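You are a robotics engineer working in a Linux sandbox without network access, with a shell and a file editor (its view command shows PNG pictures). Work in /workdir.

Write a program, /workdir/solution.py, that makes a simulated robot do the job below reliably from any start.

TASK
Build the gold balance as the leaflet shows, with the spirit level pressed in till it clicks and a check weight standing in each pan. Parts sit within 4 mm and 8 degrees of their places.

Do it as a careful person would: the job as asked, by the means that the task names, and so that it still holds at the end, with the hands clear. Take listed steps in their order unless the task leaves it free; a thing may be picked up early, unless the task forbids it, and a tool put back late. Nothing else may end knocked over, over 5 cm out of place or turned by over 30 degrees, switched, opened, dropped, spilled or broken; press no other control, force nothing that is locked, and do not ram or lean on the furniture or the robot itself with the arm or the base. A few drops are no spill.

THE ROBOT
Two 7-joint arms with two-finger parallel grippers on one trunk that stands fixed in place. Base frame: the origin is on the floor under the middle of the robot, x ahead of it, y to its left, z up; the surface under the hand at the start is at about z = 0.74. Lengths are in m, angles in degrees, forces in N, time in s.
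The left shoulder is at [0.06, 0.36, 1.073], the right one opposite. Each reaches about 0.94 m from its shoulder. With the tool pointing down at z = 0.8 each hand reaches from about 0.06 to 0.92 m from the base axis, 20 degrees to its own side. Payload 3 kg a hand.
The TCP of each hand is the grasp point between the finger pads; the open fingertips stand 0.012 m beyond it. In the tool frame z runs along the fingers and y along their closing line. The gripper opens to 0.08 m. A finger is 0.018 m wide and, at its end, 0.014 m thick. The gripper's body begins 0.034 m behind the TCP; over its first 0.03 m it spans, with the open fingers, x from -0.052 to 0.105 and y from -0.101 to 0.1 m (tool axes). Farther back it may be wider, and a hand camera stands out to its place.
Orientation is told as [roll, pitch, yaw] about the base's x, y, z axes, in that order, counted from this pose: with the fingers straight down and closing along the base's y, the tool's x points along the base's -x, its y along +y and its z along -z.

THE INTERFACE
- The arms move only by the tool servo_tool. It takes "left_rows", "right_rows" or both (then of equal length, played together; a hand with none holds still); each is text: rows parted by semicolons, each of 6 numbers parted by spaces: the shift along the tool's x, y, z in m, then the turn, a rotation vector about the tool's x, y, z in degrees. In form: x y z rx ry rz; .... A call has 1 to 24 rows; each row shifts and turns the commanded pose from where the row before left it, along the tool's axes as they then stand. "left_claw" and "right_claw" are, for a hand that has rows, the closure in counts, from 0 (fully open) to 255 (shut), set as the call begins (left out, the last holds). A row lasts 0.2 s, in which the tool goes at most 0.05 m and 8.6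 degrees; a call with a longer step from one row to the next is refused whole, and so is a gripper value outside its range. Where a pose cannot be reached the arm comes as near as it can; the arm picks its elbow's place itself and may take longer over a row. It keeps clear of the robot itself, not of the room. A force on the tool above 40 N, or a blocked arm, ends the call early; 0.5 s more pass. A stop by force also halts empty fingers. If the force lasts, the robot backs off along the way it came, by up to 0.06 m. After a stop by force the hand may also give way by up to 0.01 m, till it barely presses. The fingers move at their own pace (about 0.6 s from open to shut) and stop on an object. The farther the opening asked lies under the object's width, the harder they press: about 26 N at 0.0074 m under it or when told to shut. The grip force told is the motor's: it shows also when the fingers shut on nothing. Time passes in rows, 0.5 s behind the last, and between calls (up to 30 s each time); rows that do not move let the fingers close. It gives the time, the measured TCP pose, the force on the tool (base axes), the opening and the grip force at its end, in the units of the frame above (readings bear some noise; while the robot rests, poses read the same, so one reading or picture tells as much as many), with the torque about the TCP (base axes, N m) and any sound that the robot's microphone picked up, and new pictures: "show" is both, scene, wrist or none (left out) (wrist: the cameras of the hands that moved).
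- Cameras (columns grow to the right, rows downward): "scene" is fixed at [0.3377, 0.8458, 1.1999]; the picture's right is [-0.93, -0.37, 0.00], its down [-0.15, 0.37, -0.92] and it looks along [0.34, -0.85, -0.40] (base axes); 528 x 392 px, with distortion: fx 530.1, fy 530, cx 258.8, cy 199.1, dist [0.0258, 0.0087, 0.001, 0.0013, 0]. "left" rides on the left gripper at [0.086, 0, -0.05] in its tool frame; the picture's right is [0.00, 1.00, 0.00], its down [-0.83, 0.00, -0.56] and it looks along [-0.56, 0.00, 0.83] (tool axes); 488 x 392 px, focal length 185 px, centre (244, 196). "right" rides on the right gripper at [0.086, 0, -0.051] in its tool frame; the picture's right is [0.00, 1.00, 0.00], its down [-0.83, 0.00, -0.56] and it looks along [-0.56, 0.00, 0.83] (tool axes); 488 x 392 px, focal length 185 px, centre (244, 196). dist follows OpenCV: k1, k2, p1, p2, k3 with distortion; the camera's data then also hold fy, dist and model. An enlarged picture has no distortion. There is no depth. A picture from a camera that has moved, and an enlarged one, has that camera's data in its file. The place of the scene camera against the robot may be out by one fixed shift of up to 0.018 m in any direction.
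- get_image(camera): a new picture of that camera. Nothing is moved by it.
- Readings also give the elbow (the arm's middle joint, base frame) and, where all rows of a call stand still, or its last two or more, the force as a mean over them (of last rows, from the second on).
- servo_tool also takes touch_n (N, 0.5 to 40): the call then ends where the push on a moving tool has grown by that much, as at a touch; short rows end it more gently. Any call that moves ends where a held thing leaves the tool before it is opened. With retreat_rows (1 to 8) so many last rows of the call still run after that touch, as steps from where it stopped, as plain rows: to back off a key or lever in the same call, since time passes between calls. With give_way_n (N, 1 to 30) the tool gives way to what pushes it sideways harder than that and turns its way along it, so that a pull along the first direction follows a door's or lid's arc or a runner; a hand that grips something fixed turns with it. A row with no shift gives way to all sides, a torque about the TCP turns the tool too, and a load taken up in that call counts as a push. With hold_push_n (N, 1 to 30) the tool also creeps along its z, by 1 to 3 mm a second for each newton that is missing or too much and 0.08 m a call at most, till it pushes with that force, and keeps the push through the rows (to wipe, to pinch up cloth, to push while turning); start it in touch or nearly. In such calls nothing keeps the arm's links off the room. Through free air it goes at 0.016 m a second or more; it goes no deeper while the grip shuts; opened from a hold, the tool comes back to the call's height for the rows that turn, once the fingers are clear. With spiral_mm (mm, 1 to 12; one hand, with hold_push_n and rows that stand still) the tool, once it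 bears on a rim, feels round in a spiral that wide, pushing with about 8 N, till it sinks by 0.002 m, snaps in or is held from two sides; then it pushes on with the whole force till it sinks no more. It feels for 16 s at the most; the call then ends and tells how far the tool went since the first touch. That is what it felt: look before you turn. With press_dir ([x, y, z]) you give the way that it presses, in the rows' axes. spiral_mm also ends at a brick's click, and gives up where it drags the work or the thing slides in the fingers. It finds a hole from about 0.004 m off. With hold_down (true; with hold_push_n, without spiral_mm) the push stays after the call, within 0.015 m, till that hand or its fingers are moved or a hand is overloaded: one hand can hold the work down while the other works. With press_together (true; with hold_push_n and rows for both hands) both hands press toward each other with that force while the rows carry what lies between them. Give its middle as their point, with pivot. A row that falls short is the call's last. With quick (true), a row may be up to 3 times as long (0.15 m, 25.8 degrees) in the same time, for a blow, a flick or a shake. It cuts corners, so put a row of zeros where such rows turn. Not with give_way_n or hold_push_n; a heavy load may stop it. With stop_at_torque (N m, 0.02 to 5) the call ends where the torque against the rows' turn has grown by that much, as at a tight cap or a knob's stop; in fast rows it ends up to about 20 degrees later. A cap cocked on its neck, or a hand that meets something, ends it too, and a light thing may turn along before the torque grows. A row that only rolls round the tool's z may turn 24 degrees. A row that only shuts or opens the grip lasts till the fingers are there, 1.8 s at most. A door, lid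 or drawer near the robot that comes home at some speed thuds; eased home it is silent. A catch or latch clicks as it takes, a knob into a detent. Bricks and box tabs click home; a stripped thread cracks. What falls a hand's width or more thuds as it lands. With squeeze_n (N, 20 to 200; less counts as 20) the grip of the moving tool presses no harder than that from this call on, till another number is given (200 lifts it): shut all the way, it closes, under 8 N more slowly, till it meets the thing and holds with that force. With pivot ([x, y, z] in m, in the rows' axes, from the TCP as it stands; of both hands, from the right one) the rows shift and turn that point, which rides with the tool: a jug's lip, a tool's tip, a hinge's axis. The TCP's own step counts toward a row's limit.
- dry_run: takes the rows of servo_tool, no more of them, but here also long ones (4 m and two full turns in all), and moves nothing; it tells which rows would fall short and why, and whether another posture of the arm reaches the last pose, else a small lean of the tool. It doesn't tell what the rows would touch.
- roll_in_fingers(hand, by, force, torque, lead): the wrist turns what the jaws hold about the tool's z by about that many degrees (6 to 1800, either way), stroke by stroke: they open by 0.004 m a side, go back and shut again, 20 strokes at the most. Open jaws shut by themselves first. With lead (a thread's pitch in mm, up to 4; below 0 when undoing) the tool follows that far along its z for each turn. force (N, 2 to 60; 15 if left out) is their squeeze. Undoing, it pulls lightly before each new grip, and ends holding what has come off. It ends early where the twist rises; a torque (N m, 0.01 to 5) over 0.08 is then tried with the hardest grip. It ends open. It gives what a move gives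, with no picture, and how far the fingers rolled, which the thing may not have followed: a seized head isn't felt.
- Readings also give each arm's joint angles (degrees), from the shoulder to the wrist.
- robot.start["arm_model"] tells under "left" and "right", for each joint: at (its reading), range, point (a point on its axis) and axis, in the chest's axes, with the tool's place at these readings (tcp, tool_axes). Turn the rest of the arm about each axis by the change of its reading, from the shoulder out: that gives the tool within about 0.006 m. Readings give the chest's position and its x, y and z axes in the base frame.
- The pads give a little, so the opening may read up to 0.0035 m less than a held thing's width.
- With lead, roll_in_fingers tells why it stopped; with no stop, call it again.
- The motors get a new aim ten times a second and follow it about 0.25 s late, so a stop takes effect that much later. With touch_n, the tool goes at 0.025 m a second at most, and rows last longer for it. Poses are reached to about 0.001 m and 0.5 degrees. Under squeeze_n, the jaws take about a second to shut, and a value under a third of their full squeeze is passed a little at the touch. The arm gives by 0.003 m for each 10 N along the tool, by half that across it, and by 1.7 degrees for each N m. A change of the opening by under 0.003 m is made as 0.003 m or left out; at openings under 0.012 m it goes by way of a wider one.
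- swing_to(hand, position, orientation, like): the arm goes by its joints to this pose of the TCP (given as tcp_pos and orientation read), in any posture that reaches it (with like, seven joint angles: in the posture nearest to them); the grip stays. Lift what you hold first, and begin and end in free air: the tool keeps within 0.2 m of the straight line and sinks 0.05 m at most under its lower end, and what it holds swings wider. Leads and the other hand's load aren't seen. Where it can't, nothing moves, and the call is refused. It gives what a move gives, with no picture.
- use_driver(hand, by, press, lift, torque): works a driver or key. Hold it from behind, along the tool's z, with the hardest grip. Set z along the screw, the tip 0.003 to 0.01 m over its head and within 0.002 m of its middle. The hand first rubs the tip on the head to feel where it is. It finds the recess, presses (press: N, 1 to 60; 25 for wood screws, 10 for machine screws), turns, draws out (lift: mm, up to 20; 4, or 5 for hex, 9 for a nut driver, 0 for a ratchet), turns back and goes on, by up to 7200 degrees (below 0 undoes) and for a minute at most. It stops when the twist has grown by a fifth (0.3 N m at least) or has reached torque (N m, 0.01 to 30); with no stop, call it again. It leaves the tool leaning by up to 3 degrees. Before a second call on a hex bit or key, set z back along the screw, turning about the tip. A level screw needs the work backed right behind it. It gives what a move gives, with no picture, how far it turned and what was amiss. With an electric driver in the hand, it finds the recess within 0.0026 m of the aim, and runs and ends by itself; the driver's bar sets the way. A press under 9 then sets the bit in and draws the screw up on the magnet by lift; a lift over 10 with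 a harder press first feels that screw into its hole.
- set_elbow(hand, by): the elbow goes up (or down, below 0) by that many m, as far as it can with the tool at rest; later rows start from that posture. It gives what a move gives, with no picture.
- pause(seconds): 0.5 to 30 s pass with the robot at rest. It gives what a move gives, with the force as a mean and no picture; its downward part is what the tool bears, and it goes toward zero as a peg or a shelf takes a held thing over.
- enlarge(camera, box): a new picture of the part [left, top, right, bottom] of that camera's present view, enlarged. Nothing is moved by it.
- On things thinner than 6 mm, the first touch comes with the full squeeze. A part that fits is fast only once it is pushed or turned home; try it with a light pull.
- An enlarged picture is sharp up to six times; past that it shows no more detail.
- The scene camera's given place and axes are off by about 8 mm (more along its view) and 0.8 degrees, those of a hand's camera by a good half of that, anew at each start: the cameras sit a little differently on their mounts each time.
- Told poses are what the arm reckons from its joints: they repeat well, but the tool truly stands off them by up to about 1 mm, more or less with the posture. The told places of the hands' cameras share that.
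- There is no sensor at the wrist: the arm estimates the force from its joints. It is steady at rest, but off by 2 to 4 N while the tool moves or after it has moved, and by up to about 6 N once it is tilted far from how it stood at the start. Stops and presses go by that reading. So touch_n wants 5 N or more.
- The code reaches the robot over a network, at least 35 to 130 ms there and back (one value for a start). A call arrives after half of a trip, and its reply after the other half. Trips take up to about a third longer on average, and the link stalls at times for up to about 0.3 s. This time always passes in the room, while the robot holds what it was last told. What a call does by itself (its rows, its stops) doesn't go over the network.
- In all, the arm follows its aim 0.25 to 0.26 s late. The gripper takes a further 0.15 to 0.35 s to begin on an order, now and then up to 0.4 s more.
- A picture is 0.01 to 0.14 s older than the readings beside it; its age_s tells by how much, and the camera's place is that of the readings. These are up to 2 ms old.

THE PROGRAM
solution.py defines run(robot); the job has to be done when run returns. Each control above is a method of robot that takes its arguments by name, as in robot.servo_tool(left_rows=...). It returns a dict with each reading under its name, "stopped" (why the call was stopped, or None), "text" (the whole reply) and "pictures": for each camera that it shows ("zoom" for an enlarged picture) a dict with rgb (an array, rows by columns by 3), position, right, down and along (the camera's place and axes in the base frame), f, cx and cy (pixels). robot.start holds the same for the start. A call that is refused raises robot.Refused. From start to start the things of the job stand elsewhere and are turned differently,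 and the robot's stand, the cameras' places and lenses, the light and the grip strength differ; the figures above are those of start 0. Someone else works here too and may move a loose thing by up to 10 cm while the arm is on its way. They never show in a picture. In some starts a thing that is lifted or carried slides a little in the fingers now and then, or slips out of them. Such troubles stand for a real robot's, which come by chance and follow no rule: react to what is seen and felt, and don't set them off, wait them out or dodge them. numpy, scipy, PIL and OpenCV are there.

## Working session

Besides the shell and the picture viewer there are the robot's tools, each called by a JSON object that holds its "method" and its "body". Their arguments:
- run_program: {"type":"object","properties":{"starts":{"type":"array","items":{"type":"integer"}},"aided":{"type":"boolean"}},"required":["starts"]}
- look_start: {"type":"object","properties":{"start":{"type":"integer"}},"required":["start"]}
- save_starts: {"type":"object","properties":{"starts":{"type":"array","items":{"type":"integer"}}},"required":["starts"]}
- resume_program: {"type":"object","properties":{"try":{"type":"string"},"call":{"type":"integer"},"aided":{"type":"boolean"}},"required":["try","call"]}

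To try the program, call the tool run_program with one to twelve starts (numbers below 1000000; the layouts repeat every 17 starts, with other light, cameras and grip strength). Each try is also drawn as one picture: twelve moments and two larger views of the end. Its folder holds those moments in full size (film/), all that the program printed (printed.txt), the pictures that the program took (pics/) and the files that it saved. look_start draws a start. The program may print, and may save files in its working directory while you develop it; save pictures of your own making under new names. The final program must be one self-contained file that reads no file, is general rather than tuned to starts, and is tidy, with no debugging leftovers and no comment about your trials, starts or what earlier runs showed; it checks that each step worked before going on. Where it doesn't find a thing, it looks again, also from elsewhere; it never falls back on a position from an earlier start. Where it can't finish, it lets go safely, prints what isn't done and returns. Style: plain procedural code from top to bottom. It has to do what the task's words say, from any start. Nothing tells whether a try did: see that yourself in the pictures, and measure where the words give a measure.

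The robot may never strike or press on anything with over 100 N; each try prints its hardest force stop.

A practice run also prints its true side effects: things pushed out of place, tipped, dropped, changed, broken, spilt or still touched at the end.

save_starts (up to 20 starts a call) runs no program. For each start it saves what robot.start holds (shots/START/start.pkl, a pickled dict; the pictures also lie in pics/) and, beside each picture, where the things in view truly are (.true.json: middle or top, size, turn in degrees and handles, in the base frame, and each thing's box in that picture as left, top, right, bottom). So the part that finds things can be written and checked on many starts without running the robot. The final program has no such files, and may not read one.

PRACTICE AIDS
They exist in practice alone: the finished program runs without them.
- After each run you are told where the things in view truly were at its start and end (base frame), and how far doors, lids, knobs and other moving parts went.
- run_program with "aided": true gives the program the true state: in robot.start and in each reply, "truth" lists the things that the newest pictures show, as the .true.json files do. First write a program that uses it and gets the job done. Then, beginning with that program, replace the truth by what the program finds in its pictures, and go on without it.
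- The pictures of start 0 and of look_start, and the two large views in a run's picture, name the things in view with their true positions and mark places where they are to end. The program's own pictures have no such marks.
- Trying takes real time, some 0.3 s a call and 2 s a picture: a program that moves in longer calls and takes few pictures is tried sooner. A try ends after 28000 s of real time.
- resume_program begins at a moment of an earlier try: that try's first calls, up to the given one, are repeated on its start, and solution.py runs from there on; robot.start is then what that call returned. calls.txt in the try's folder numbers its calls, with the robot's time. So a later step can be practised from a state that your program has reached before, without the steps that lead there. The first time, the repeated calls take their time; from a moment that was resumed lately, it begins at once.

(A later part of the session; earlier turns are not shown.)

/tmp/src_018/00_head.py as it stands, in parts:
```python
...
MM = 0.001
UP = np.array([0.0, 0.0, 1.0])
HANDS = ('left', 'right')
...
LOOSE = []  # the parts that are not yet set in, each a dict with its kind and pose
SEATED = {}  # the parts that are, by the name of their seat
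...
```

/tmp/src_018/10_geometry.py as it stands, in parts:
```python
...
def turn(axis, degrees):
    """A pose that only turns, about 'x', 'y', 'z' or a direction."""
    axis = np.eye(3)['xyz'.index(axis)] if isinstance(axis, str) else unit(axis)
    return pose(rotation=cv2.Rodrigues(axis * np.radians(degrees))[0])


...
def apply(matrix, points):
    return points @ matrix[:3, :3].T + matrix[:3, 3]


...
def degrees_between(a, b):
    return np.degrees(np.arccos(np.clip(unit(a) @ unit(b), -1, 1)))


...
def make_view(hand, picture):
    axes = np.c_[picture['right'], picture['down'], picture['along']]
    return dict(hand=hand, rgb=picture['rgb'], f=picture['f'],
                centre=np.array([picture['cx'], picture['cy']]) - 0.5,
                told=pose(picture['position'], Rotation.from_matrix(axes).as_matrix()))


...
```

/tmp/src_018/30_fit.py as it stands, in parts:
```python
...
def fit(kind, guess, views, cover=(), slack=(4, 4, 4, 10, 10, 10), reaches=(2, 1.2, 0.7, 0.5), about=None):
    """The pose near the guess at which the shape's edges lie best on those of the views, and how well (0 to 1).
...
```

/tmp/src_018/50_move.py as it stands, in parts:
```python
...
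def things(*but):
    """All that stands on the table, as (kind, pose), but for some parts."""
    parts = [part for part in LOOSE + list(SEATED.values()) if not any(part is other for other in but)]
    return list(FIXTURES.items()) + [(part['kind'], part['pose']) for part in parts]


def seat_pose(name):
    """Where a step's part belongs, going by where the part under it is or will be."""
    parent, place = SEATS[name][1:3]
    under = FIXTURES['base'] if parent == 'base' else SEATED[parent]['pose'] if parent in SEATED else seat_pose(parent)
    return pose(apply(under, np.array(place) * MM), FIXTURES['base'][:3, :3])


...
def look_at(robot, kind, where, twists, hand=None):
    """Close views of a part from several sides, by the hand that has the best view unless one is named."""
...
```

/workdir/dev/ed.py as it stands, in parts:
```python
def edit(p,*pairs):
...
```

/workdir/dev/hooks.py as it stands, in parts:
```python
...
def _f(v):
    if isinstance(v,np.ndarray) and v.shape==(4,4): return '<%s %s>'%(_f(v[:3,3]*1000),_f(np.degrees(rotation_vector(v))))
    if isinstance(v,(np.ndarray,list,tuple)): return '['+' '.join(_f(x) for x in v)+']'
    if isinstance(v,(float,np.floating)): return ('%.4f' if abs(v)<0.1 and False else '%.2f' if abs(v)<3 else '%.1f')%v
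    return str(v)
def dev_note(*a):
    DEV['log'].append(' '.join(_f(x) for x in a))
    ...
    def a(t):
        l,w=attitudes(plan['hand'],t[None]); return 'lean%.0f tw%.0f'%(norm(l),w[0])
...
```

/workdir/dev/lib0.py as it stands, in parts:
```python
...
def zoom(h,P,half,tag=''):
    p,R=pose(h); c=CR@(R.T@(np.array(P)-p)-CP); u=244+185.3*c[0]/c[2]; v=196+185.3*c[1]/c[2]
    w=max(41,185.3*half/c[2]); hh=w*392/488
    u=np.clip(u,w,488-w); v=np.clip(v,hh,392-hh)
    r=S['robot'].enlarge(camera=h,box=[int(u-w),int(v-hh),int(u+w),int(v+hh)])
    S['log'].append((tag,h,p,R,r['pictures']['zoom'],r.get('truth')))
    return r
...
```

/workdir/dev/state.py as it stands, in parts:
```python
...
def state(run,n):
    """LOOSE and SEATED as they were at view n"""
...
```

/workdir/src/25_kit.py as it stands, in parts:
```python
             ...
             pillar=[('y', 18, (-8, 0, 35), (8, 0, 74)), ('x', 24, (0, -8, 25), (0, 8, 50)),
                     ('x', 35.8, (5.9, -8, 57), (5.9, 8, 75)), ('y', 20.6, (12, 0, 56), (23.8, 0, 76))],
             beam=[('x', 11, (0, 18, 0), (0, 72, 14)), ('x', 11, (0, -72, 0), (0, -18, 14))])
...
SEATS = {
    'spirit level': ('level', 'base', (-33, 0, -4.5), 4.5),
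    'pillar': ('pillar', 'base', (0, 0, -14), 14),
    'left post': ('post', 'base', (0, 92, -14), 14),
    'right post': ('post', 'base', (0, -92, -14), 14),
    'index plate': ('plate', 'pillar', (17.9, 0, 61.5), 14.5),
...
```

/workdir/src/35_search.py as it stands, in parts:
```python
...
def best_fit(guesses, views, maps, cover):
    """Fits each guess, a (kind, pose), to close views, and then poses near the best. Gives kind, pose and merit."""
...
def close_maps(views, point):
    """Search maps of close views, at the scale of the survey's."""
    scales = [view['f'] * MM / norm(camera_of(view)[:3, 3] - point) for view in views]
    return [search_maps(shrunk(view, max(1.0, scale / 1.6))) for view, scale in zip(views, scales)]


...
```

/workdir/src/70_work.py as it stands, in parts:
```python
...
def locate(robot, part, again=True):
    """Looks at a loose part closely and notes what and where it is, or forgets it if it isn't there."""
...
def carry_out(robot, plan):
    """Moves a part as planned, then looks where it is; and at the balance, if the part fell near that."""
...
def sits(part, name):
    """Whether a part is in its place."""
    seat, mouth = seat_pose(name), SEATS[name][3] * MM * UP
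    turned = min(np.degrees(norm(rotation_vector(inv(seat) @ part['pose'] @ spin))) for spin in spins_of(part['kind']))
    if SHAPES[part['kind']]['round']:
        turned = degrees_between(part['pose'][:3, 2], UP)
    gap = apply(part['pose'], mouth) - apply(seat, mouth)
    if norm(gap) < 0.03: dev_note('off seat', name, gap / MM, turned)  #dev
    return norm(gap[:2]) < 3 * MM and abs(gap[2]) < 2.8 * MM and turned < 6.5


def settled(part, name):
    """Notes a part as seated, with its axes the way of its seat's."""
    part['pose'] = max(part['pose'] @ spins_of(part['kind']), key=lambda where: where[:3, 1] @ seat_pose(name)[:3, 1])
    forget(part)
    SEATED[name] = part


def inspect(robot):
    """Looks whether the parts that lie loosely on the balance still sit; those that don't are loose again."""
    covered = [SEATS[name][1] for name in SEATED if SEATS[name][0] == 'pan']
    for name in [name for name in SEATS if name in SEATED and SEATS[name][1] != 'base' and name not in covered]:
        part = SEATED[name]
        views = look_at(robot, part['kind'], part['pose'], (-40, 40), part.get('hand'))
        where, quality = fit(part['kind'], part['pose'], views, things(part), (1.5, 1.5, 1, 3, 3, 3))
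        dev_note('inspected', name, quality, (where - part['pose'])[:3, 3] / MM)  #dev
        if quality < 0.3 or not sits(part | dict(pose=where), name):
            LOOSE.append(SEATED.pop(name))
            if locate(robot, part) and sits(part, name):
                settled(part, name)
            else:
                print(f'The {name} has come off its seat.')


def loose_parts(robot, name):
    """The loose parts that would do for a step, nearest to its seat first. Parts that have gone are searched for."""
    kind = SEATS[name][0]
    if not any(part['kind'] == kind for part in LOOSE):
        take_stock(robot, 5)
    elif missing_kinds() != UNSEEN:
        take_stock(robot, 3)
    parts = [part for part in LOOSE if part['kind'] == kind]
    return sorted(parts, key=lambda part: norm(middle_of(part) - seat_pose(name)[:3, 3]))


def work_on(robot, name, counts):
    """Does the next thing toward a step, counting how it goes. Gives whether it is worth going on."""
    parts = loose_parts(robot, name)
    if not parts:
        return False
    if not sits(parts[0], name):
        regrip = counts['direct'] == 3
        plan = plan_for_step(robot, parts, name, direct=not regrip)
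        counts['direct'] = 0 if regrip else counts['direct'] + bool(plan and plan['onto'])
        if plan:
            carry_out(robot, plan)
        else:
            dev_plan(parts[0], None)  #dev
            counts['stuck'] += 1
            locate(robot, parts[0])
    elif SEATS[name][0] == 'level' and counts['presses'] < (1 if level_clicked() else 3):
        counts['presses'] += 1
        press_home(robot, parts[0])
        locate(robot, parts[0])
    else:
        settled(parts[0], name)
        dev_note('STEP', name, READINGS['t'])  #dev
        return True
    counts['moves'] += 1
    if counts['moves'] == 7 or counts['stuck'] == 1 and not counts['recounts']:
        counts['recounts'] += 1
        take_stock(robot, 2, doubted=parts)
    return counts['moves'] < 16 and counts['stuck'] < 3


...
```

{"method": "run_program", "body": {"starts": [105,113,108], "aided": true}}

```text
start 105: the program ran to its end; ended at 1110 s after 534 calls; force stops 0; side effects: none; picture: runs/021_start105/film.png
truly, at the start (base frame, m): balance pillar middle [0.796, -0.082, 0.783], turned -9.0 degrees; gold balance beam middle [0.505, -0.319, 0.76], turned 1.0 degrees; index plate middle [0.602, 0.152, 0.787], turned -90.0 degrees; red pointer middle [0.603, 0.222, 0.777], turned -90.0 degrees; guide post middle [0.745, 0.376, 0.749], turned 177.0 degrees; trim collar middle [0.725, 0.268, 0.754], turned 43.0 degrees; pan carrier middle [0.774, -0.244, 0.765], turned 47.0 degrees; brass pan middle [0.627, -0.423, 0.755], turned 1.0 degrees; check weight middle [0.51, -0.089, 0.764], turned -131.0 degrees; guide post middle [0.486, 0.067, 0.783], turned 118.0 degrees; trim collar middle [0.499, -0.026, 0.754], turned 93.0 degrees; pan carrier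 middle [0.776, -0.2, 0.765], turned 9.0 degrees; brass pan middle [0.703, -0.38, 0.761], turned 12.0 degrees; check weight middle [0.469, -0.102, 0.755], turned -86.0 degrees; spirit level middle [0.532, 0.202, 0.756], turned 135.0 degrees; balance job board middle [0.623, -0.038, 0.763], turned -90.0 degrees
truly, at the end (base frame, m): balance pillar middle [0.684, -0.038, 0.801], turned -90.0 degrees; gold balance beam middle [0.678, -0.038, 0.838], turned 90.0 degrees; index plate middle [0.699, -0.038, 0.856], turned -90.0 degrees; red pointer middle [0.678, -0.038, 0.858], turned -68.0 degrees; guide post middle [0.678, -0.13, 0.793], turned 166.0 degrees; trim collar middle [0.678, -0.084, 0.846], turned 97.0 degrees; pan carrier middle [0.679, -0.13, 0.832], turned 92.0 degrees; brass pan middle [0.679, -0.129, 0.863], turned 92.0 degrees; check weight middle [0.678, 0.053, 0.877], turned -128.0 degrees; guide post middle [0.678, 0.054, 0.793], turned 110.0 degrees; trim collar middle [0.679, 0.008, 0.846], turned 110.0 degrees; pan carrier middle [0.678, 0.054, 0.832], turned 89.0 degrees; brass pan middle [0.678, 0.054, 0.862], turned 29.0 degrees; check weight middle [0.679, -0.129, 0.878], turned -97.0 degrees; spirit level middle [0.645, -0.038, 0.775], turned 144.0 degrees
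The post slipped out of the fingers.
The balance is built.

start 113: the program ran to its end; ended at 1189 s after 593 calls; force stops 0; side effects: none; picture: runs/021_start113/film.png
truly, at the start (base frame, m): balance pillar middle [0.902, 0.174, 0.783], turned -5.0 degrees; gold balance beam middle [0.604, 0.028, 0.76], turned 70.0 degrees; index plate middle [0.702, 0.152, 0.787], turned -90.0 degrees; red pointer middle [0.703, 0.222, 0.777], turned -90.0 degrees; guide post middle [0.684, 0.092, 0.783], turned 167.0 degrees; trim collar middle [0.597, 0.323, 0.754], turned 18.0 degrees; pan carrier middle [0.772, -0.249, 0.756], turned -145.0 degrees; brass pan middle [0.587, -0.353, 0.761], turned 147.0 degrees; check weight middle [0.818, -0.372, 0.764], turned 126.0 degrees; guide post middle [0.862, 0.26, 0.783], turned -170.0 degrees; trim collar middle [0.596, 0.199, 0.754], turned -135.0 degrees; pan carrier middle [0.853, -0.28, 0.756], turned -179.0 degrees; brass pan middle [0.688, -0.335, 0.761], turned 158.0 degrees; check weight middle [0.593, -0.148, 0.764], turned 55.0 degrees; spirit level middle [0.805, 0.328, 0.756], turned -94.0 degrees; balance job board middle [0.723, -0.038, 0.763], turned -90.0 degrees
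truly, at the end (base frame, m): balance pillar middle [0.784, -0.038, 0.801], turned -90.0 degrees; gold balance beam middle [0.778, -0.038, 0.838], turned 90.0 degrees; index plate middle [0.799, -0.038, 0.856], turned -90.0 degrees; red pointer middle [0.779, -0.038, 0.858], turned -160.0 degrees; guide post middle [0.778, 0.054, 0.793], turned 82.0 degrees; trim collar middle [0.779, -0.083, 0.846], turned -79.0 degrees; pan carrier middle [0.779, 0.054, 0.832], turned 80.0 degrees; brass pan middle [0.777, -0.129, 0.863], turned 162.0 degrees; check weight middle [0.778, -0.128, 0.877], turned 143.0 degrees; guide post middle [0.778, -0.13, 0.793], turned 174.0 degrees; trim collar middle [0.778, 0.008, 0.846], turned 126.0 degrees; pan carrier middle [0.777, -0.129, 0.832], turned 170.0 degrees; brass pan middle [0.779, 0.054, 0.863], turned 128.0 degrees; check weight middle [0.779, 0.053, 0.877], turned 79.0 degrees; spirit level middle [0.745, -0.038, 0.775], turned 167.0 degrees
The balance is built.

start 108: the program ran to its end; ended at 1253 s after 620 calls; force stops 0; side effects: none; picture: runs/021_start108/film.png
truly, at the start (base frame, m): balance pillar middle [0.676, 0.174, 0.792], turned 26.0 degrees; gold balance beam middle [0.547, 0.253, 0.76], turned 81.0 degrees; index plate middle [0.605, 0.202, 0.787], turned -90.0 degrees; red pointer middle [0.603, 0.272, 0.777], turned -90.0 degrees; guide post middle [0.672, 0.391, 0.774], turned -119.0 degrees; trim collar middle [0.501, 0.116, 0.754], turned 107.0 degrees; pan carrier middle [0.767, 0.085, 0.753], turned -90.0 degrees; brass pan middle [0.608, -0.178, 0.761], turned -90.0 degrees; check weight middle [0.576, 0.037, 0.764], turned -116.0 degrees; guide post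 middle [0.718, 0.354, 0.783], turned -108.0 degrees; trim collar middle [0.598, 0.321, 0.754], turned 81.0 degrees; pan carrier middle [0.779, -0.156, 0.747], turned -54.0 degrees; brass pan middle [0.567, -0.098, 0.761], turned -167.0 degrees; check weight middle [0.456, -0.171, 0.749], turned 91.0 degrees; spirit level middle [0.785, 0.329, 0.748], turned 91.0 degrees; balance job board middle [0.623, 0.012, 0.763], turned -90.0 degrees
truly, at the end (base frame, m): balance pillar middle [0.684, 0.012, 0.801], turned -90.0 degrees; gold balance beam middle [0.678, 0.012, 0.838], turned -90.0 degrees; index plate middle [0.698, 0.013, 0.856], turned -90.0 degrees; red pointer middle [0.678, 0.013, 0.858], turned -67.0 degrees; guide post middle [0.678, -0.08, 0.793], turned -157.0 degrees; trim collar middle [0.678, 0.058, 0.846], turned 115.0 degrees; pan carrier middle [0.678, 0.104, 0.832], turned -172.0 degrees; brass pan middle [0.678, -0.079, 0.863], turned -90.0 degrees; check weight middle [0.677, 0.104, 0.877], turned -127.0 degrees; guide post middle [0.678, 0.104, 0.793], turned -150.0 degrees; trim collar middle [0.678, -0.034, 0.846], turned 34.0 degrees; pan carrier middle [0.678, -0.079, 0.832], turned -79.0 degrees; brass pan middle [0.678, 0.104, 0.863], turned -151.0 degrees; check weight middle [0.679, -0.078, 0.877], turned 56.0 degrees; spirit level middle [0.645, 0.012, 0.775], turned 152.0 degrees
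The balance is built.
```

```bash
cd /workdir && python dev/near.py 021 | cut -c1-200; grep -n "off seat\|parent\|located.*beam" runs/021_start113/log.txt | tail -32 | cut -c1-150
```

```text
== 021_start105
          located@44 right beam beam 0.55 [505.9 -318.8 760.1] err[0.94 0.17 0.12] tilt 1/0
          located@56 right weight weight 0.47 [511.0 -88.7 763.3] err[1.00 0.34 -0.69] tilt 0/0
left post plan post left STOP [534 116 758] t90 0.71 w18 grip [-5 0 32] lean0 tw86 -> lean0 tw-60 
left post   call {} | row 4 (left hand): the held thing left the tool
left post DROPPED 0.00 <[736.6 336.1 847.9] [-63.5 72.2 64.1]>
left post plan post left STOP [534 116 758] t90 0.73 w18 grip [-5 0 32] lean0 tw93 -> lean0 tw-60 
left post plan post left final 6.8 w18 grip [-8 0 43] lean44 tw-59 -> lean45 tw61 
left post lowered [0.84 -0.17 13.2] [-1.60 -0.80 0.10]
left post SPIRAL [-1.76 -0.87 0.02] [-0.10 0.20 1.90]
index pla inhand@121 [0.65 0.50 0.45] [1.23 0.03 -1.63 1.47] prior err[-0.14 1.84 -0.14] tilt 0/1 fit err[-0.17 0.91 1.68] tilt 1/1
pointer   lowered [-0.18 -0.09 2.82] [-2.60 -0.20 -0.60]
left carr lowered [-0.46 0.44 2.68] [-0.30 -1.00 -0.30]
right wei inspected index plate 0.38 [1.77 -0.65 -0.92]
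right wei END 1109.7 real 1434.4 cpu 292.8
== 021_start108
          located@41 right weight weight 0.55 [456.4 -170.5 748.9] err[0.40 0.48 -0.13] tilt 90/90
          located@50 left weight weight 0.55 [576.4 37.6 763.3] err[0.37 0.62 -0.69] tilt 0/0
          plan carrier right STOP [703 -178 752] t0 7.5 w18 grip [-5 0 46] lean25 tw148 -> lean40 tw75 short5
          lowered [0.20 0.84 5.2] [-0.60 2.40 2.60]
          plan level left STOP [684 43 776] t30 9.5 w16 grip [-9 0 11] lean16 tw3 -> lean45 tw50 
          lowered [0.42 -0.30 2.77] [2.90 0.40 -1.00]
left post lowered [0.68 -0.22 11.8] [2.30 1.00 -3.9]
left post SPIRAL [0.28 0.18 0.10] [2.70 1.50 0.00]
index pla pregrasp@121 beam 0.12 [-0.22 0.07 -0.00]
left carr plan carrier right STOP [518 -42 752] t80 7.9 w10 grip [-17 -1 39] lean11 tw-28 -> lean11 tw-37 
left carr inhand@154 [0.47 0.30 0.29] [0.30 0.04 0.15 0.04] prior err[2.54 0.74 -0.99] tilt 80/83 fit err[2.23 0.80 -1.10] tilt 80/83
left carr located@155 right carrier carrier 0.51 [516.7 -18.2 755.8] err[0.71 -0.17 -0.19] tilt 80/80
left carr plan carrier right final 7.8 w18 grip [-7 0 45] lean35 tw52 -> lean45 tw66 short6
left carr lowered [-0.09 0.44 6.1] [-1.90 -1.50 1.50]
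left weig plan weight left STOP [533 -62 751] t16 6.0 w18 grip [-7 0 17] lean30 tw54 -> lean44 tw-71 
left weig inhand@179 [0.60 0.64 0.59] [-5.1 0.30 5.5 4.1] prior err[0.19 -1.15 -0.09] tilt 16/14 fit err[0.56 -1.06 -7.6] tilt 12/14
left weig lowered [0.60 -0.01 -4.2] [1.50 1.80 0.20]
left weig located@180 left weight weight 0.52 [533.7 -61.5 763.5] err[0.73 0.47 -0.47] tilt 1/0
left weig inhand@184 [0.80 0.74 0.63] [-0.25 0.06 -0.15 0.52] prior err[1.51 1.30 -0.93] tilt 0/0 fit err[1.72 1.45 -0.77] tilt 1/0
right wei END 1253.2 real 1656.8 cpu 340.1
== 021_start113
          located@38 right weight weight 0.51 [817.7 -371.3 763.9] err[-0.33 0.73 -0.05] tilt 1/0
          located@53 right weight weight 0.51 [592.4 -147.9 763.8] err[-0.61 0.13 -0.16] tilt 2/0
          located@56 left beam beam 0.55 [603.4 28.6 760.2] err[-0.56 0.58 0.16] tilt 1/0
          lowered [-0.26 0.22 2.78] [1.30 1.20 1.40]
index pla parent pillar 0.00 [0.00 0.00 0.00]
index pla parent pillar 0.00 [0.00 0.00 0.00]
pointer   plan carrier right STOP [618 -77 752] t80 10.6 w10 grip [-17 4 39] lean22 tw30 -> lean10 tw-29 
pointer   inhand@157 [0.36 0.40 0.38] [-0.16 -0.02 -1.90 -0.03] prior err[-2.96 -0.17 0.60] tilt 80/84 fit err[-2.71 -0.51 2.47] tilt 80/84
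pointer   lowered [0.05 0.26 2.73] [0.90 0.30 1.30]
pointer   plan carrier right final 7.5 w18 grip [-6 0 45] lean44 tw60 -> lean35 tw-30 short5
pointer   pregrasp@161 carrier 0.47 [-0.31 -0.25 -0.03]
pointer   lowered [0.35 -0.24 5.5] [-1.00 -1.00 0.70]
left carr plan carrier right STOP [618 -92 752] t80 8.2 w10 grip [-17 2 39] lean14 tw-5 -> lean16 tw-27 
left carr plan carrier right final 7.2 w18 grip [-6 0 45] lean44 tw61 -> lean35 tw50 short5
left carr pregrasp@171 carrier 0.46 [-0.47 -0.28 -0.02]
left carr lowered [0.25 -0.28 5.3] [-0.20 -0.30 1.80]
right car grasped 55.0 58.0 [-0.27 0.06 -0.74]
left pan  grasped 55.6 58.0 [-1.20 -0.06 -0.77]
left weig off seat right weight [-1.28 2.86 1.01] 1.55
left weig off seat right weight [0.33 2.42 0.78] 0.94
right wei off seat index plate [1.96 -0.87 -1.57] 3.3
right wei off seat right weight [0.47 2.44 0.92] 0.93
right wei END 1188.8 real 1522.6 cpu 248.4
79:parent pillar 0.00 [0.00 0.00 0.00]
82:located@138 right beam beam 0.62 [777.7 -37.4 837.7] err[-0.26 0.56 -0.27] tilt 1/0
83:off seat beam [0.24 0.02 0.25] 0.81
89:parent beam 0.80 [0.17 0.02 0.02]
93:off seat left collar [0.15 0.17 -0.14] 0.26
103:parent beam 0.83 [-0.23 -0.10 0.02]
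106:off seat right collar [-0.20 0.67 0.09] 1.96
114:parent beam 0.81 [0.15 0.17 0.02]
118:off seat pointer [0.05 0.53 0.65] 0.07
131:parent beam 0.84 [0.41 -0.10 0.00]
134:off seat left carrier [0.63 -0.20 -0.34] 0.98
147:parent beam 0.77 [-0.19 0.44 0.02]
151:off seat right carrier [-0.33 -0.60 0.56] 0.55
157:parent carrier 0.67 [0.86 -0.03 0.01]
160:off seat left pan [1.58 0.06 -0.43] 0.21
166:parent carrier 0.71 [0.03 0.01 0.00]
170:off seat right pan [-0.22 0.17 -0.61] 0.50
176:parent pan 0.74 [0.26 -0.38 0.01]
180:off seat left weight [0.15 -0.37 0.80] 0.86
186:parent pan 0.79 [0.50 0.69 0.02]
190:off seat right weight [-1.28 2.86 1.01] 1.55
195:parent pan 0.78 [0.05 2.00 0.02]
199:off seat right weight [0.33 2.42 0.78] 0.94
202:off seat index plate [1.96 -0.87 -1.57] 3.3
204:off seat beam [-0.14 0.05 0.67] 0.20
206:off seat left collar [-0.02 -0.17 0.37] 0.52
208:off seat right collar [-0.28 0.42 0.21] 0.62
210:off seat pointer [0.39 0.07 0.61] 0.15
212:off seat left pan [0.97 -0.07 0.33] 0.40
214:off seat right pan [-0.43 1.78 -0.60] 0.45
216:off seat left weight [-0.00 -1.19 1.54] 0.36
218:off seat right weight [0.47 2.44 0.92] 0.93
```

```bash
cd /workdir && cat dev/state.py; echo ----; cat dev/drops.py | head -70; ls runs/020_start113/pics | grep png | sed 's/_zoom.png//' | tr '\n' ' '
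```

```text
exec(open('/workdir/dev/load.py').read())
class Fake:
    Refused=ValueError
    def dry_run(self,**k): return dict(text='ok')
R=Fake()
def state(run,n):
    """LOOSE and SEATED as they were at view n"""
    D=load_dev(run); SEATED.clear(); LOOSE.clear()
    for k,p in D['views'][n]['things']:
        if k in ('base','board','leaflet'): continue
        part=dict(kind=k,pose=p); name=next((m for m in SEATS if SEATS[m][0]==k and m not in SEATED and sits(part,m)),None)
        if name: SEATED[name]=part
        else: LOOSE.append(part)
    for h in HANDS: AIM[h]=pose((0.43, 0.03+0.4*SIDE[h], table_height() + 0.36)) @ DOWN; READINGS[h+'_joint angles']=[0]*7; READINGS[h+'_grip_width']=0.08
    DEV['log'].clear(); return D
def show(part,plans,n=6):
    for p in plans[:n]: dev_plan(part,dict(part=part,onto=1)|p if p else None)
    print('\n'.join(DEV['log'])); DEV['log'].clear()
----
"""my own rough physics: where do dropped parts come to rest? -> dev/drops.pkl"""
exec(open('/workdir/dev/state.py').read())
import mujoco,re
from scipy.spatial.transform import Slerp
def geoms(kind,extra=''):
    return ''.join('<geom type="mesh" mesh="%s%d" %s/>'%(kind,i,extra) for i in range(len(SHAPES[kind]['corners'])))
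ASSETS=''.join('<mesh name="%s%d" vertex="%s"/>'%(k,i,' '.join('%.5f'%x for x in c.ravel())) for k in SHAPES for i,c in enumerate(SHAPES[k]['corners']) if k not in('hand','finger','label'))
def pq(T): return 'pos="%f %f %f" quat="%f %f %f %f"'%(*T[:3,3],*Rotation.from_matrix(T[:3,:3]).as_quat(scalar_first=True))
def simulate(part,T,v,w):
    b=FIXTURES['base'][:3,3]
    xml='<mujoco><option timestep="0.001" cone="elliptic"/><default><geom condim="6" friction="0.6 0.002 0.00006" solref="0.006 1" density="8000"/></default><asset>%s</asset><worldbody>'%ASSETS
    xml+='<geom type="box" size="0.4 0.56 0.05" pos="%f %f %f"/>'%(b[0]+0.12,b[1],table_height()-0.05)
    for k,p in things(part): xml+='<body %s>%s</body>'%(pq(p),geoms(k))
    xml+='<body %s><freejoint/>%s</body></worldbody></mujoco>'%(pq(T),geoms(part['kind']))
    m=mujoco.MjModel.from_xml_string(xml); d=mujoco.MjData(m); d.qvel[:3]=v; d.qvel[3:]=w
    for i in range(60):
        mujoco.mj_step(m,d,100)
        if d.qpos[2]<0.6 or (i>4 and abs(d.qvel[:3]).max()<1e-3 and abs(d.qvel[3:]).max()<0.05): break
    return pose(d.qpos[:3],Rotation.from_quat(d.qpos[3:],scalar_first=True).as_matrix())
rng=np.random.default_rng(0); out=[]
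runs=['013_start0','013_start1','013_start16','013_start2','013_start7','014_start11','014_start4','014_start5','014_start9','015_start20','015_start25','015_start27','015_start31','015_start21','012_start14','011_start15','011_start6']
for run in runs:
    L=open(f'/workdir/runs/{run}/log.txt').read()
    for m in re.finditer(r'plan (\w+) \w+ final.*\npregrasp@(\d+)',L):
        kind,n=m[1],int(m[2])
        try: D=state(run,n)
        except Exception as e: print(run,e); break
        tool=D['views'][n]['tool']; parts=[p for p in LOOSE if p['kind']==kind]
        if not parts: continue
        part=min(parts,key=lambda p:norm((middle_of(p)-tool[:3,3])[:2])); name=seat_of(kind); seat=seat_pose(name)
        seat=max(seat@spins_of(kind),key=lambda s:np.trace(s[:3,:3].T@part['pose'][:3,:3]))
        for rep in range(2):
            t=np.clip(rng.uniform(-0.25,1.0),0,1); top=max(skyline(part)[cells_of(np.linspace(part['pose'][:3,3],seat[:3,3],30))].max()+0.016,0)
            Rm=Slerp([0,1],Rotation.from_matrix([part['pose'][:3,:3],seat[:3,:3]]))(t).as_matrix()
            T=pose(part['pose'][:3,3]*(1-t)+seat[:3,3]*t,Rm); T[2,3]=top-(SHAPES[kind]['skin']@Rm.T)[:,2].min()-(rng.uniform(0,0.06) if t==0 else 0)
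            v=unit((seat-part['pose'])[:3,3]*[1,1,0])*0.17*(t>0)+rng.normal(size=3)*0.02
            E=simulate(part,T,v,rng.normal(size=3)*1.0)
            out.append(dict(run=run,n=n,kind=kind,name=name,index=[i for i,p in enumerate(LOOSE) if p is part][0],pose=E,dist=norm((E-T)[:2,3])))
    print(run,len(out),flush=True)
pickle.dump(out,open('/workdir/dev/drops.pkl','wb'))
for k in dict.fromkeys(o['kind'] for o in out):
    O=[o for o in out if o['kind']==k]
    print(k,len(O),'off table',sum(o['pose'][2,3]<0.7 for o in O),'dist',np.percentile([o['dist'] for o in O],[50,90]),'tilts',sorted(collections.Counter(int(round(degrees_between(o['pose'][:3,2],UP)/10)*10) for o in O).items()))
000_left.png 000_right.png 000_scene.png 007 008 011 012 014 015 017 018 021 022 024 025 027 028 031 032 034 035 037 038 041 042 044 045 050 053 055 058 060 063 065 071 073 076 078 081 083 088 091 093 096 098 101 103 106 108 110 113 115 117 120 122 124 127 129 131 136 138 141 143 146 148 150 153 155 157 159 162 164 166 169 171 173 175 178 180 182 184 187 189 191 193 195 199 204 211 213 215 226 228 230 234 238 244 247 249 252 256 263 265 267 270 275 281 283 285 291 295 301 303 305 309 313 319 321 323 329 333 339 341 344 348 354 360 363 365 369 373 379 382 384 390 394 398 405 407 409 412 417 423 425 428 433 437 443 445 447 451 455 461 463 465 471 476 482 484 486 489 493 500 502 504 509 513 519 521 523 528 529 531 532 534 535 537 538 540 541 543 544 546 547 549 550 552 553 555 556 558 559 561 562 566 569 571 575 577 579 583 584 586 587 589 590 592 593 595 596 598 599 601 602 604 605 607 608 611 612 614 615 617 618 622 624 626 628 630 632 638 642 648 650 652 658 662 669 671 673 676 680 686 688 690 695 699 706 708 710 713 717 723 725 727 733 738 744 746 748 751 756 762 764 766 771 776 782 784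 786 789 793 799 801 803 
```

```bash
cd /workdir && cat > dev/picsheet.py <<'E'
import cv2,numpy as np,glob,sys
run,lo,hi=sys.argv[1],int(sys.argv[2]),int(sys.argv[3]); cols=int(sys.argv[4]) if len(sys.argv)>4 else 7
fs=[f for f in sorted(glob.glob(f'/workdir/runs/{run}/pics/*zoom.png')) if lo<=int(f.split('/')[-1][:3])<=hi]
w=1500//cols; ims=[]
for f in fs:
    im=cv2.resize(cv2.imread(f),(w,w*4//5),interpolation=cv2.INTER_AREA); cv2.putText(im,f.split('/')[-1][:3],(4,18),0,0.6,(255,0,255),2); ims.append(im)
while len(ims)%cols: ims.append(ims[0]*0)
cv2.imwrite('/tmp/a.png',np.vstack([np.hstack(ims[i:i+cols]) for i in range(0,len(ims),cols)]))
E
python dev/picsheet.py 020_start113 344 523
```

```text
(no output)
```

View /tmp/a.png

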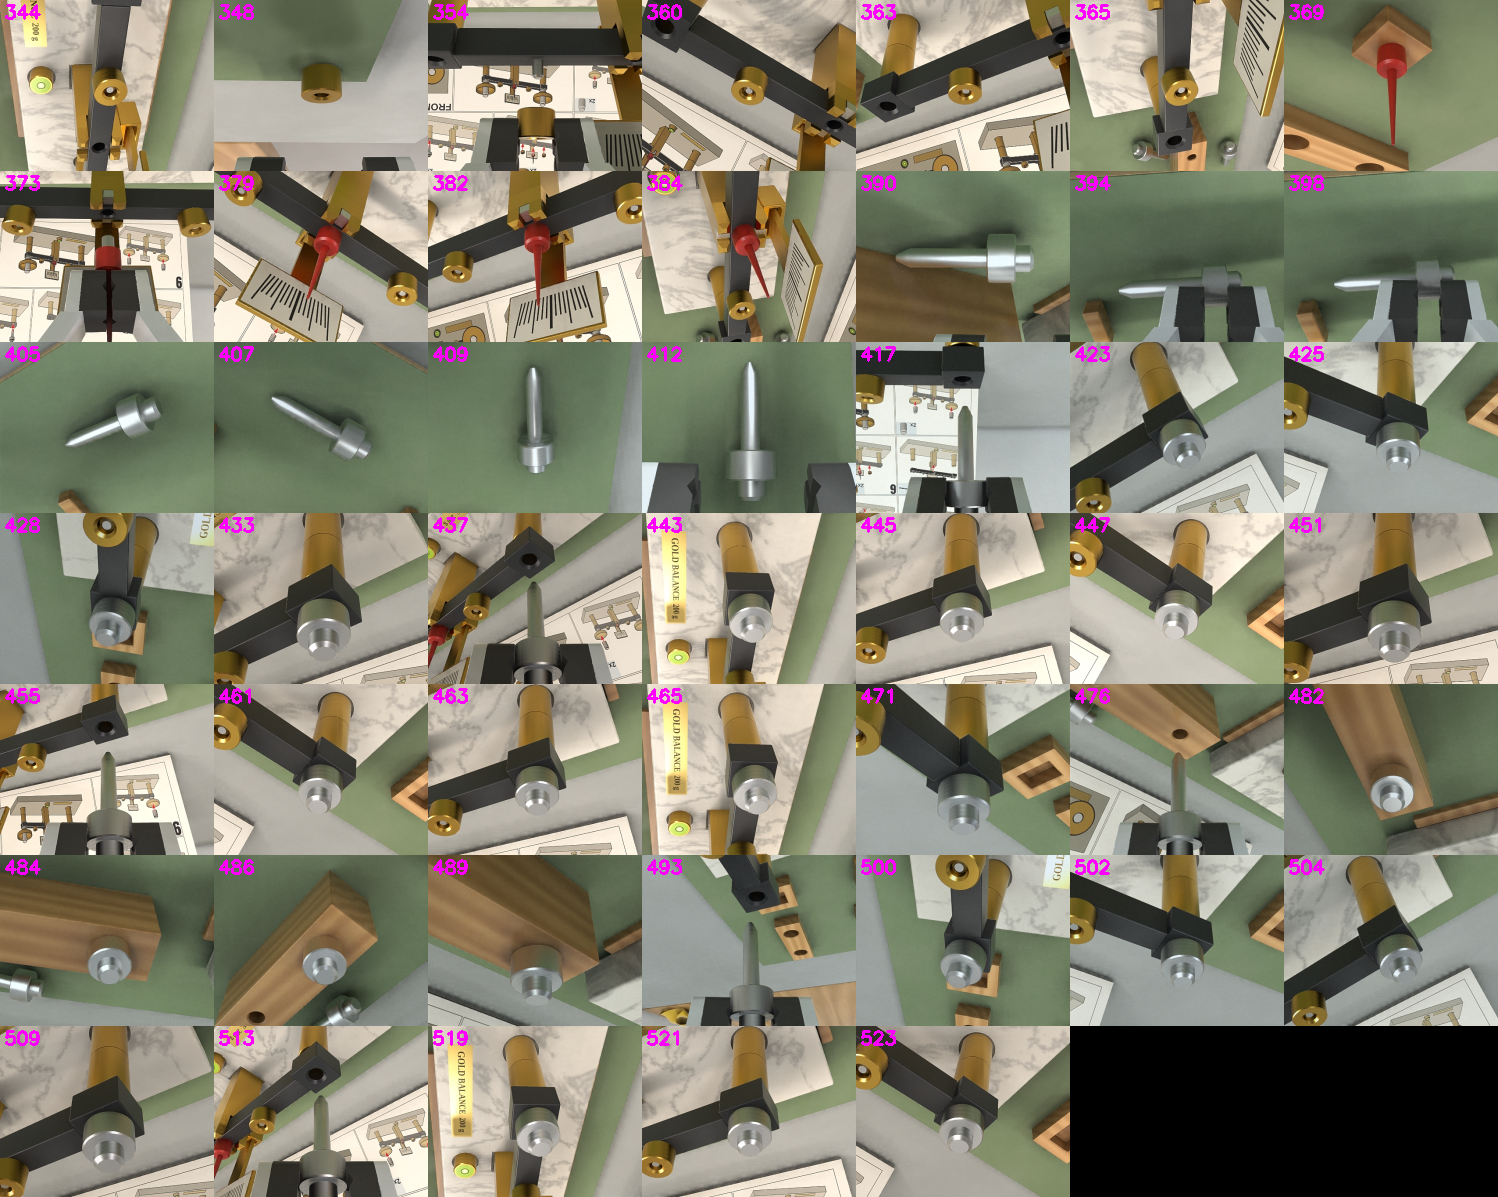

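```bash
cd /workdir && cat > dev/t27.py <<'E'
exec(open('/workdir/dev/state.py').read())
def pic(run,n,hand):
    j=json.load(open(f'/workdir/runs/{run}/pics/{n:03d}_zoom.json')); j['rgb']=cv2.imread(f'/workdir/runs/{run}/pics/{n:03d}_zoom.png')[...,::-1].copy()
    return make_view(hand,j)
if __name__=='__main__' and 'lib' not in sys.argv:
  D=state('021_start113',138); run='020_start113'
  print(list(SEATED)); SEATED.pop('beam',None); LOOSE[:]=[p for p in LOOSE if p['kind']!='beam']
  for hand in HANDS:
    views=[pic(run,n,hand) for n in (319,321,323)]; g=seat_pose('beam')
    for guess in (g,g@turn('z',180)):
        k,w,m=best_fit([('beam',guess)],views,close_maps(views,g[:3,3]),things())
        print(hand,'%.2f'%m,_f(inv(g)@w if (inv(g)@w)[0,0]>0 else inv(g)@w@turn('z',180)))
  SEATED['beam']=dict(kind='beam',pose=seat_pose('beam')); g=seat_pose('left carrier')
  for hand,ns in [('right',(423,425,428)),('left',(443,445,447)),('left',(799,801,803))]:
    views=[pic(run,n,hand) for n in ns]
    k,w,m=best_fit([('carrier',g)],views,close_maps(views,g[:3,3]),things())
    print(hand,ns,'%.2f'%m,(apply(w,0.034*UP)-apply(g,0.034*UP))*1000,degrees_between(w[:3,2],UP))
E
python dev/t27.py
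```

```text
['beam', 'spirit level', 'pillar', 'left post', 'right post', 'index plate']
left 0.44 <[1.36 1.79 -5.8] [0.92 -4.6 -1.83]>
left 0.44 <[1.35 1.95 -5.8] [0.96 -4.5 -1.81]>
right 0.59 <[0.41 0.09 0.15] [0.27 -0.57 -1.69]>
right 0.59 <[0.41 0.09 0.15] [0.27 -0.57 -1.69]>
right (423, 425, 428) 0.62 [-0.94  0.3   0.02] 0.8780620931117419
left (443, 445, 447) 0.67 [-0.31 -0.43 -0.02] 0.7265314360738125
left (799, 801, 803) 0.66 [ 0.33 -0.47 -0.11] 1.0769289012881118
```

```bash
cd /workdir && python - <<'E'
exec(open('/workdir/dev/ed.py').read())
edit('src/70_work.py',
("return norm(gap[:2]) < 3 * MM and abs(gap[2]) < 2.8 * MM and turned < 6.5","return norm(gap[:2]) < 3.5 * MM and -4 * MM < gap[2] < 2.8 * MM and turned < 7.5"),
(("def inspect(robot):","def loose_parts("),'''def inspect(robot, names=SEATS):
    """Looks where the parts that lie loosely on the balance are now; those that no longer sit are loose again."""
    covered = [SEATS[name][1] for name in SEATED if SEATS[name][0] == 'pan']
    for name in [name for name in names if name in SEATED and SEATS[name][1] != 'base' and name not in covered]:
        part = SEATED[name]
        views = look_at(robot, part['kind'], part['pose'], (-40, 40), part.get('hand'))
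        where, quality = fit(part['kind'], part['pose'], views, things(part), (1.5, 1.5, 1, 3, 3, 3))
        dev_note('inspected', name, quality, (where - part['pose'])[:3, 3] / MM)  #dev
        if quality > 0.3 and sits(part | dict(pose=where), name):
            part['pose'] = where
            continue
        LOOSE.append(SEATED.pop(name))
        if locate(robot, part) and sits(part, name):
            settled(part, name)
        else:
            print(f'The {name} has come off its seat.')


'''),
("""        if plan:
            carry_out(robot, plan)
        else:
""","""        if plan:
            carry_out(robot, plan)
            if plan['onto'] and not sits(plan['part'], name):
                inspect(robot, [plan['onto']])
        else:
"""))
edit('src/25_kit.py',
("""('x', 35.8, (5.9, -8, 57), (5.9, 8, 75)), ('y', 20.6, (12, 0, 56), (23.8, 0, 76))],""",
"""('x', 35.8, (5.9, -8, 57), (5.9, 8, 75)), ('y', 20.6, (12, 0, 56), (23.8, 0, 76)),
                     ('z', 20, (13, -10, 66), (23.8, 10, 66))],"""))
E
python - <<'E'
import pickle,collections
O=pickle.load(open('/workdir/dev/drops.pkl','rb')); print(len(O),collections.Counter(o['kind'] for o in O))
E
(OMP_NUM_THREADS=1 timeout 560 python dev/t23.py 0 2 > /tmp/cov0.txt 2>&1 &) ; OMP_NUM_THREADS=1 timeout 560 python dev/t23.py 1 2 > /tmp/cov1.txt 2>&1; cat /tmp/cov0.txt /tmp/cov1.txt | wc -l; grep -h "FAIL\|OFF" /tmp/cov0.txt /tmp/cov1.txt | sort -n | cut -c1-150
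```

```text
458 Counter({'weight': 68, 'post': 62, 'carrier': 62, 'pan': 58, 'collar': 54, 'level': 34, 'plate': 34, 'pillar': 32, 'beam': 28, 'pointer': 26})
150
12 FAIL beam [ 3 14 73] base x 0.73 tilt 58 [] 7s
36 FAIL beam [-70  16 -15] base x 0.78 tilt 138 [] 3s
44 FAIL carrier [56 10 -3] base x 0.78 tilt 36 [] 5s
45 FAIL carrier [115  20 -26] base x 0.78 tilt 79 [] 2s
55 FAIL level [-16 266 -16] base x 0.78 tilt 90 [] 5s
70 FAIL pointer [ 11 -32   5] base x 0.78 tilt 90 [] 4s
100 FAIL collar [-29  31   4] base x 0.78 tilt 0 [] 3s
104 FAIL carrier [56 34 -3] base x 0.78 tilt 36 [] 4s
133 FAIL beam [-73  17 -15] base x 0.68 tilt 138 [] 4s
145 FAIL carrier [  2 -75   6] base x 0.68 tilt 79 [] 6s
165 FAIL plate [57 48 -2] base x 0.78 tilt 125 [] 3s
```

```bash
cd /workdir && cp /tmp/cov0.txt /tmp/covA0.txt; cp /tmp/cov1.txt /tmp/covA1.txt; python - <<'E' > /tmp/rest.txt
done={int(l.split()[0]) for f in ('/tmp/cov0.txt','/tmp/cov1.txt') for l in open(f) if l[0].isdigit()}
print(' '.join(str(i) for i in range(458) if i not in done))
E
for k in 0 1; do OMP_NUM_THREADS=1 OPENBLAS_NUM_THREADS=1 nohup python dev/t23.py $k 2 $(cat /tmp/rest.txt) > /tmp/covB$k.txt 2>&1 & done; wait; cat /tmp/cov[AB]?.txt | wc -l;  grep -h "FAIL\|OFF" /tmp/cov[AB]?.txt | sort -k3,3 -k1,1n | cut -c1-130
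```

```text
Still running in the background as job /tmp/bash_jobs.1000/185a71ac3478 (pid 18199).
```

```bash
cd /workdir; cat /tmp/cov[AB]?.txt | wc -l;  grep -h "FAIL\|OFF" /tmp/cov[AB]?.txt | sort -k3,3 -k1,1n | cut -c1-130
```

```text
395
12 FAIL beam [ 3 14 73] base x 0.73 tilt 58 [] 7s
36 FAIL beam [-70  16 -15] base x 0.78 tilt 138 [] 3s
133 FAIL beam [-73  17 -15] base x 0.68 tilt 138 [] 4s
44 FAIL carrier [56 10 -3] base x 0.78 tilt 36 [] 5s
45 FAIL carrier [115  20 -26] base x 0.78 tilt 79 [] 2s
104 FAIL carrier [56 34 -3] base x 0.78 tilt 36 [] 4s
145 FAIL carrier [  2 -75   6] base x 0.68 tilt 79 [] 6s
100 FAIL collar [-29  31   4] base x 0.78 tilt 0 [] 3s
200 FAIL collar [18 43  4] base x 0.68 tilt 180 [] 2s
202 FAIL collar [-28  21   4] base x 0.68 tilt 0 [] 2s
225 FAIL collar [-33  17   4] base x 0.68 tilt 0 [] 3s
391 FAIL collar [-30  22   4] base x 0.68 tilt 0 [] 3s
55 FAIL level [-16 266 -16] base x 0.78 tilt 90 [] 5s
188 FAIL pillar [-10 151  -7] base x 0.68 tilt 81 [] 5s
266 FAIL pillar [138  -3 -18] base x 0.68 tilt 78 [] 4s
351 FAIL pillar [-73 -49  -9] base x 0.68 tilt 92 [] 8s
164 FAIL plate [107  80 -26] base x 0.78 tilt 81 [] 4s
165 FAIL plate [57 48 -2] base x 0.78 tilt 125 [] 3s
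70 FAIL pointer [ 11 -32   5] base x 0.78 tilt 90 [] 4s
205 FAIL pointer [-7 32  9] base x 0.68 tilt 78 [] 6s
283 FAIL pointer [-10  29   5] base x 0.68 tilt 90 [] 4s
331 FAIL pointer [-7 32 12] base x 0.63 tilt 67 [] 7s
229 FAIL weight [ 39 -36   8] base x 0.68 tilt 90 [] 3s
310 FAIL weight [-3 41  8] base x 0.68 tilt 90 [] 6s
313 FAIL weight [ -13 -154  -13] base x 0.68 tilt 82 [] 3s
```

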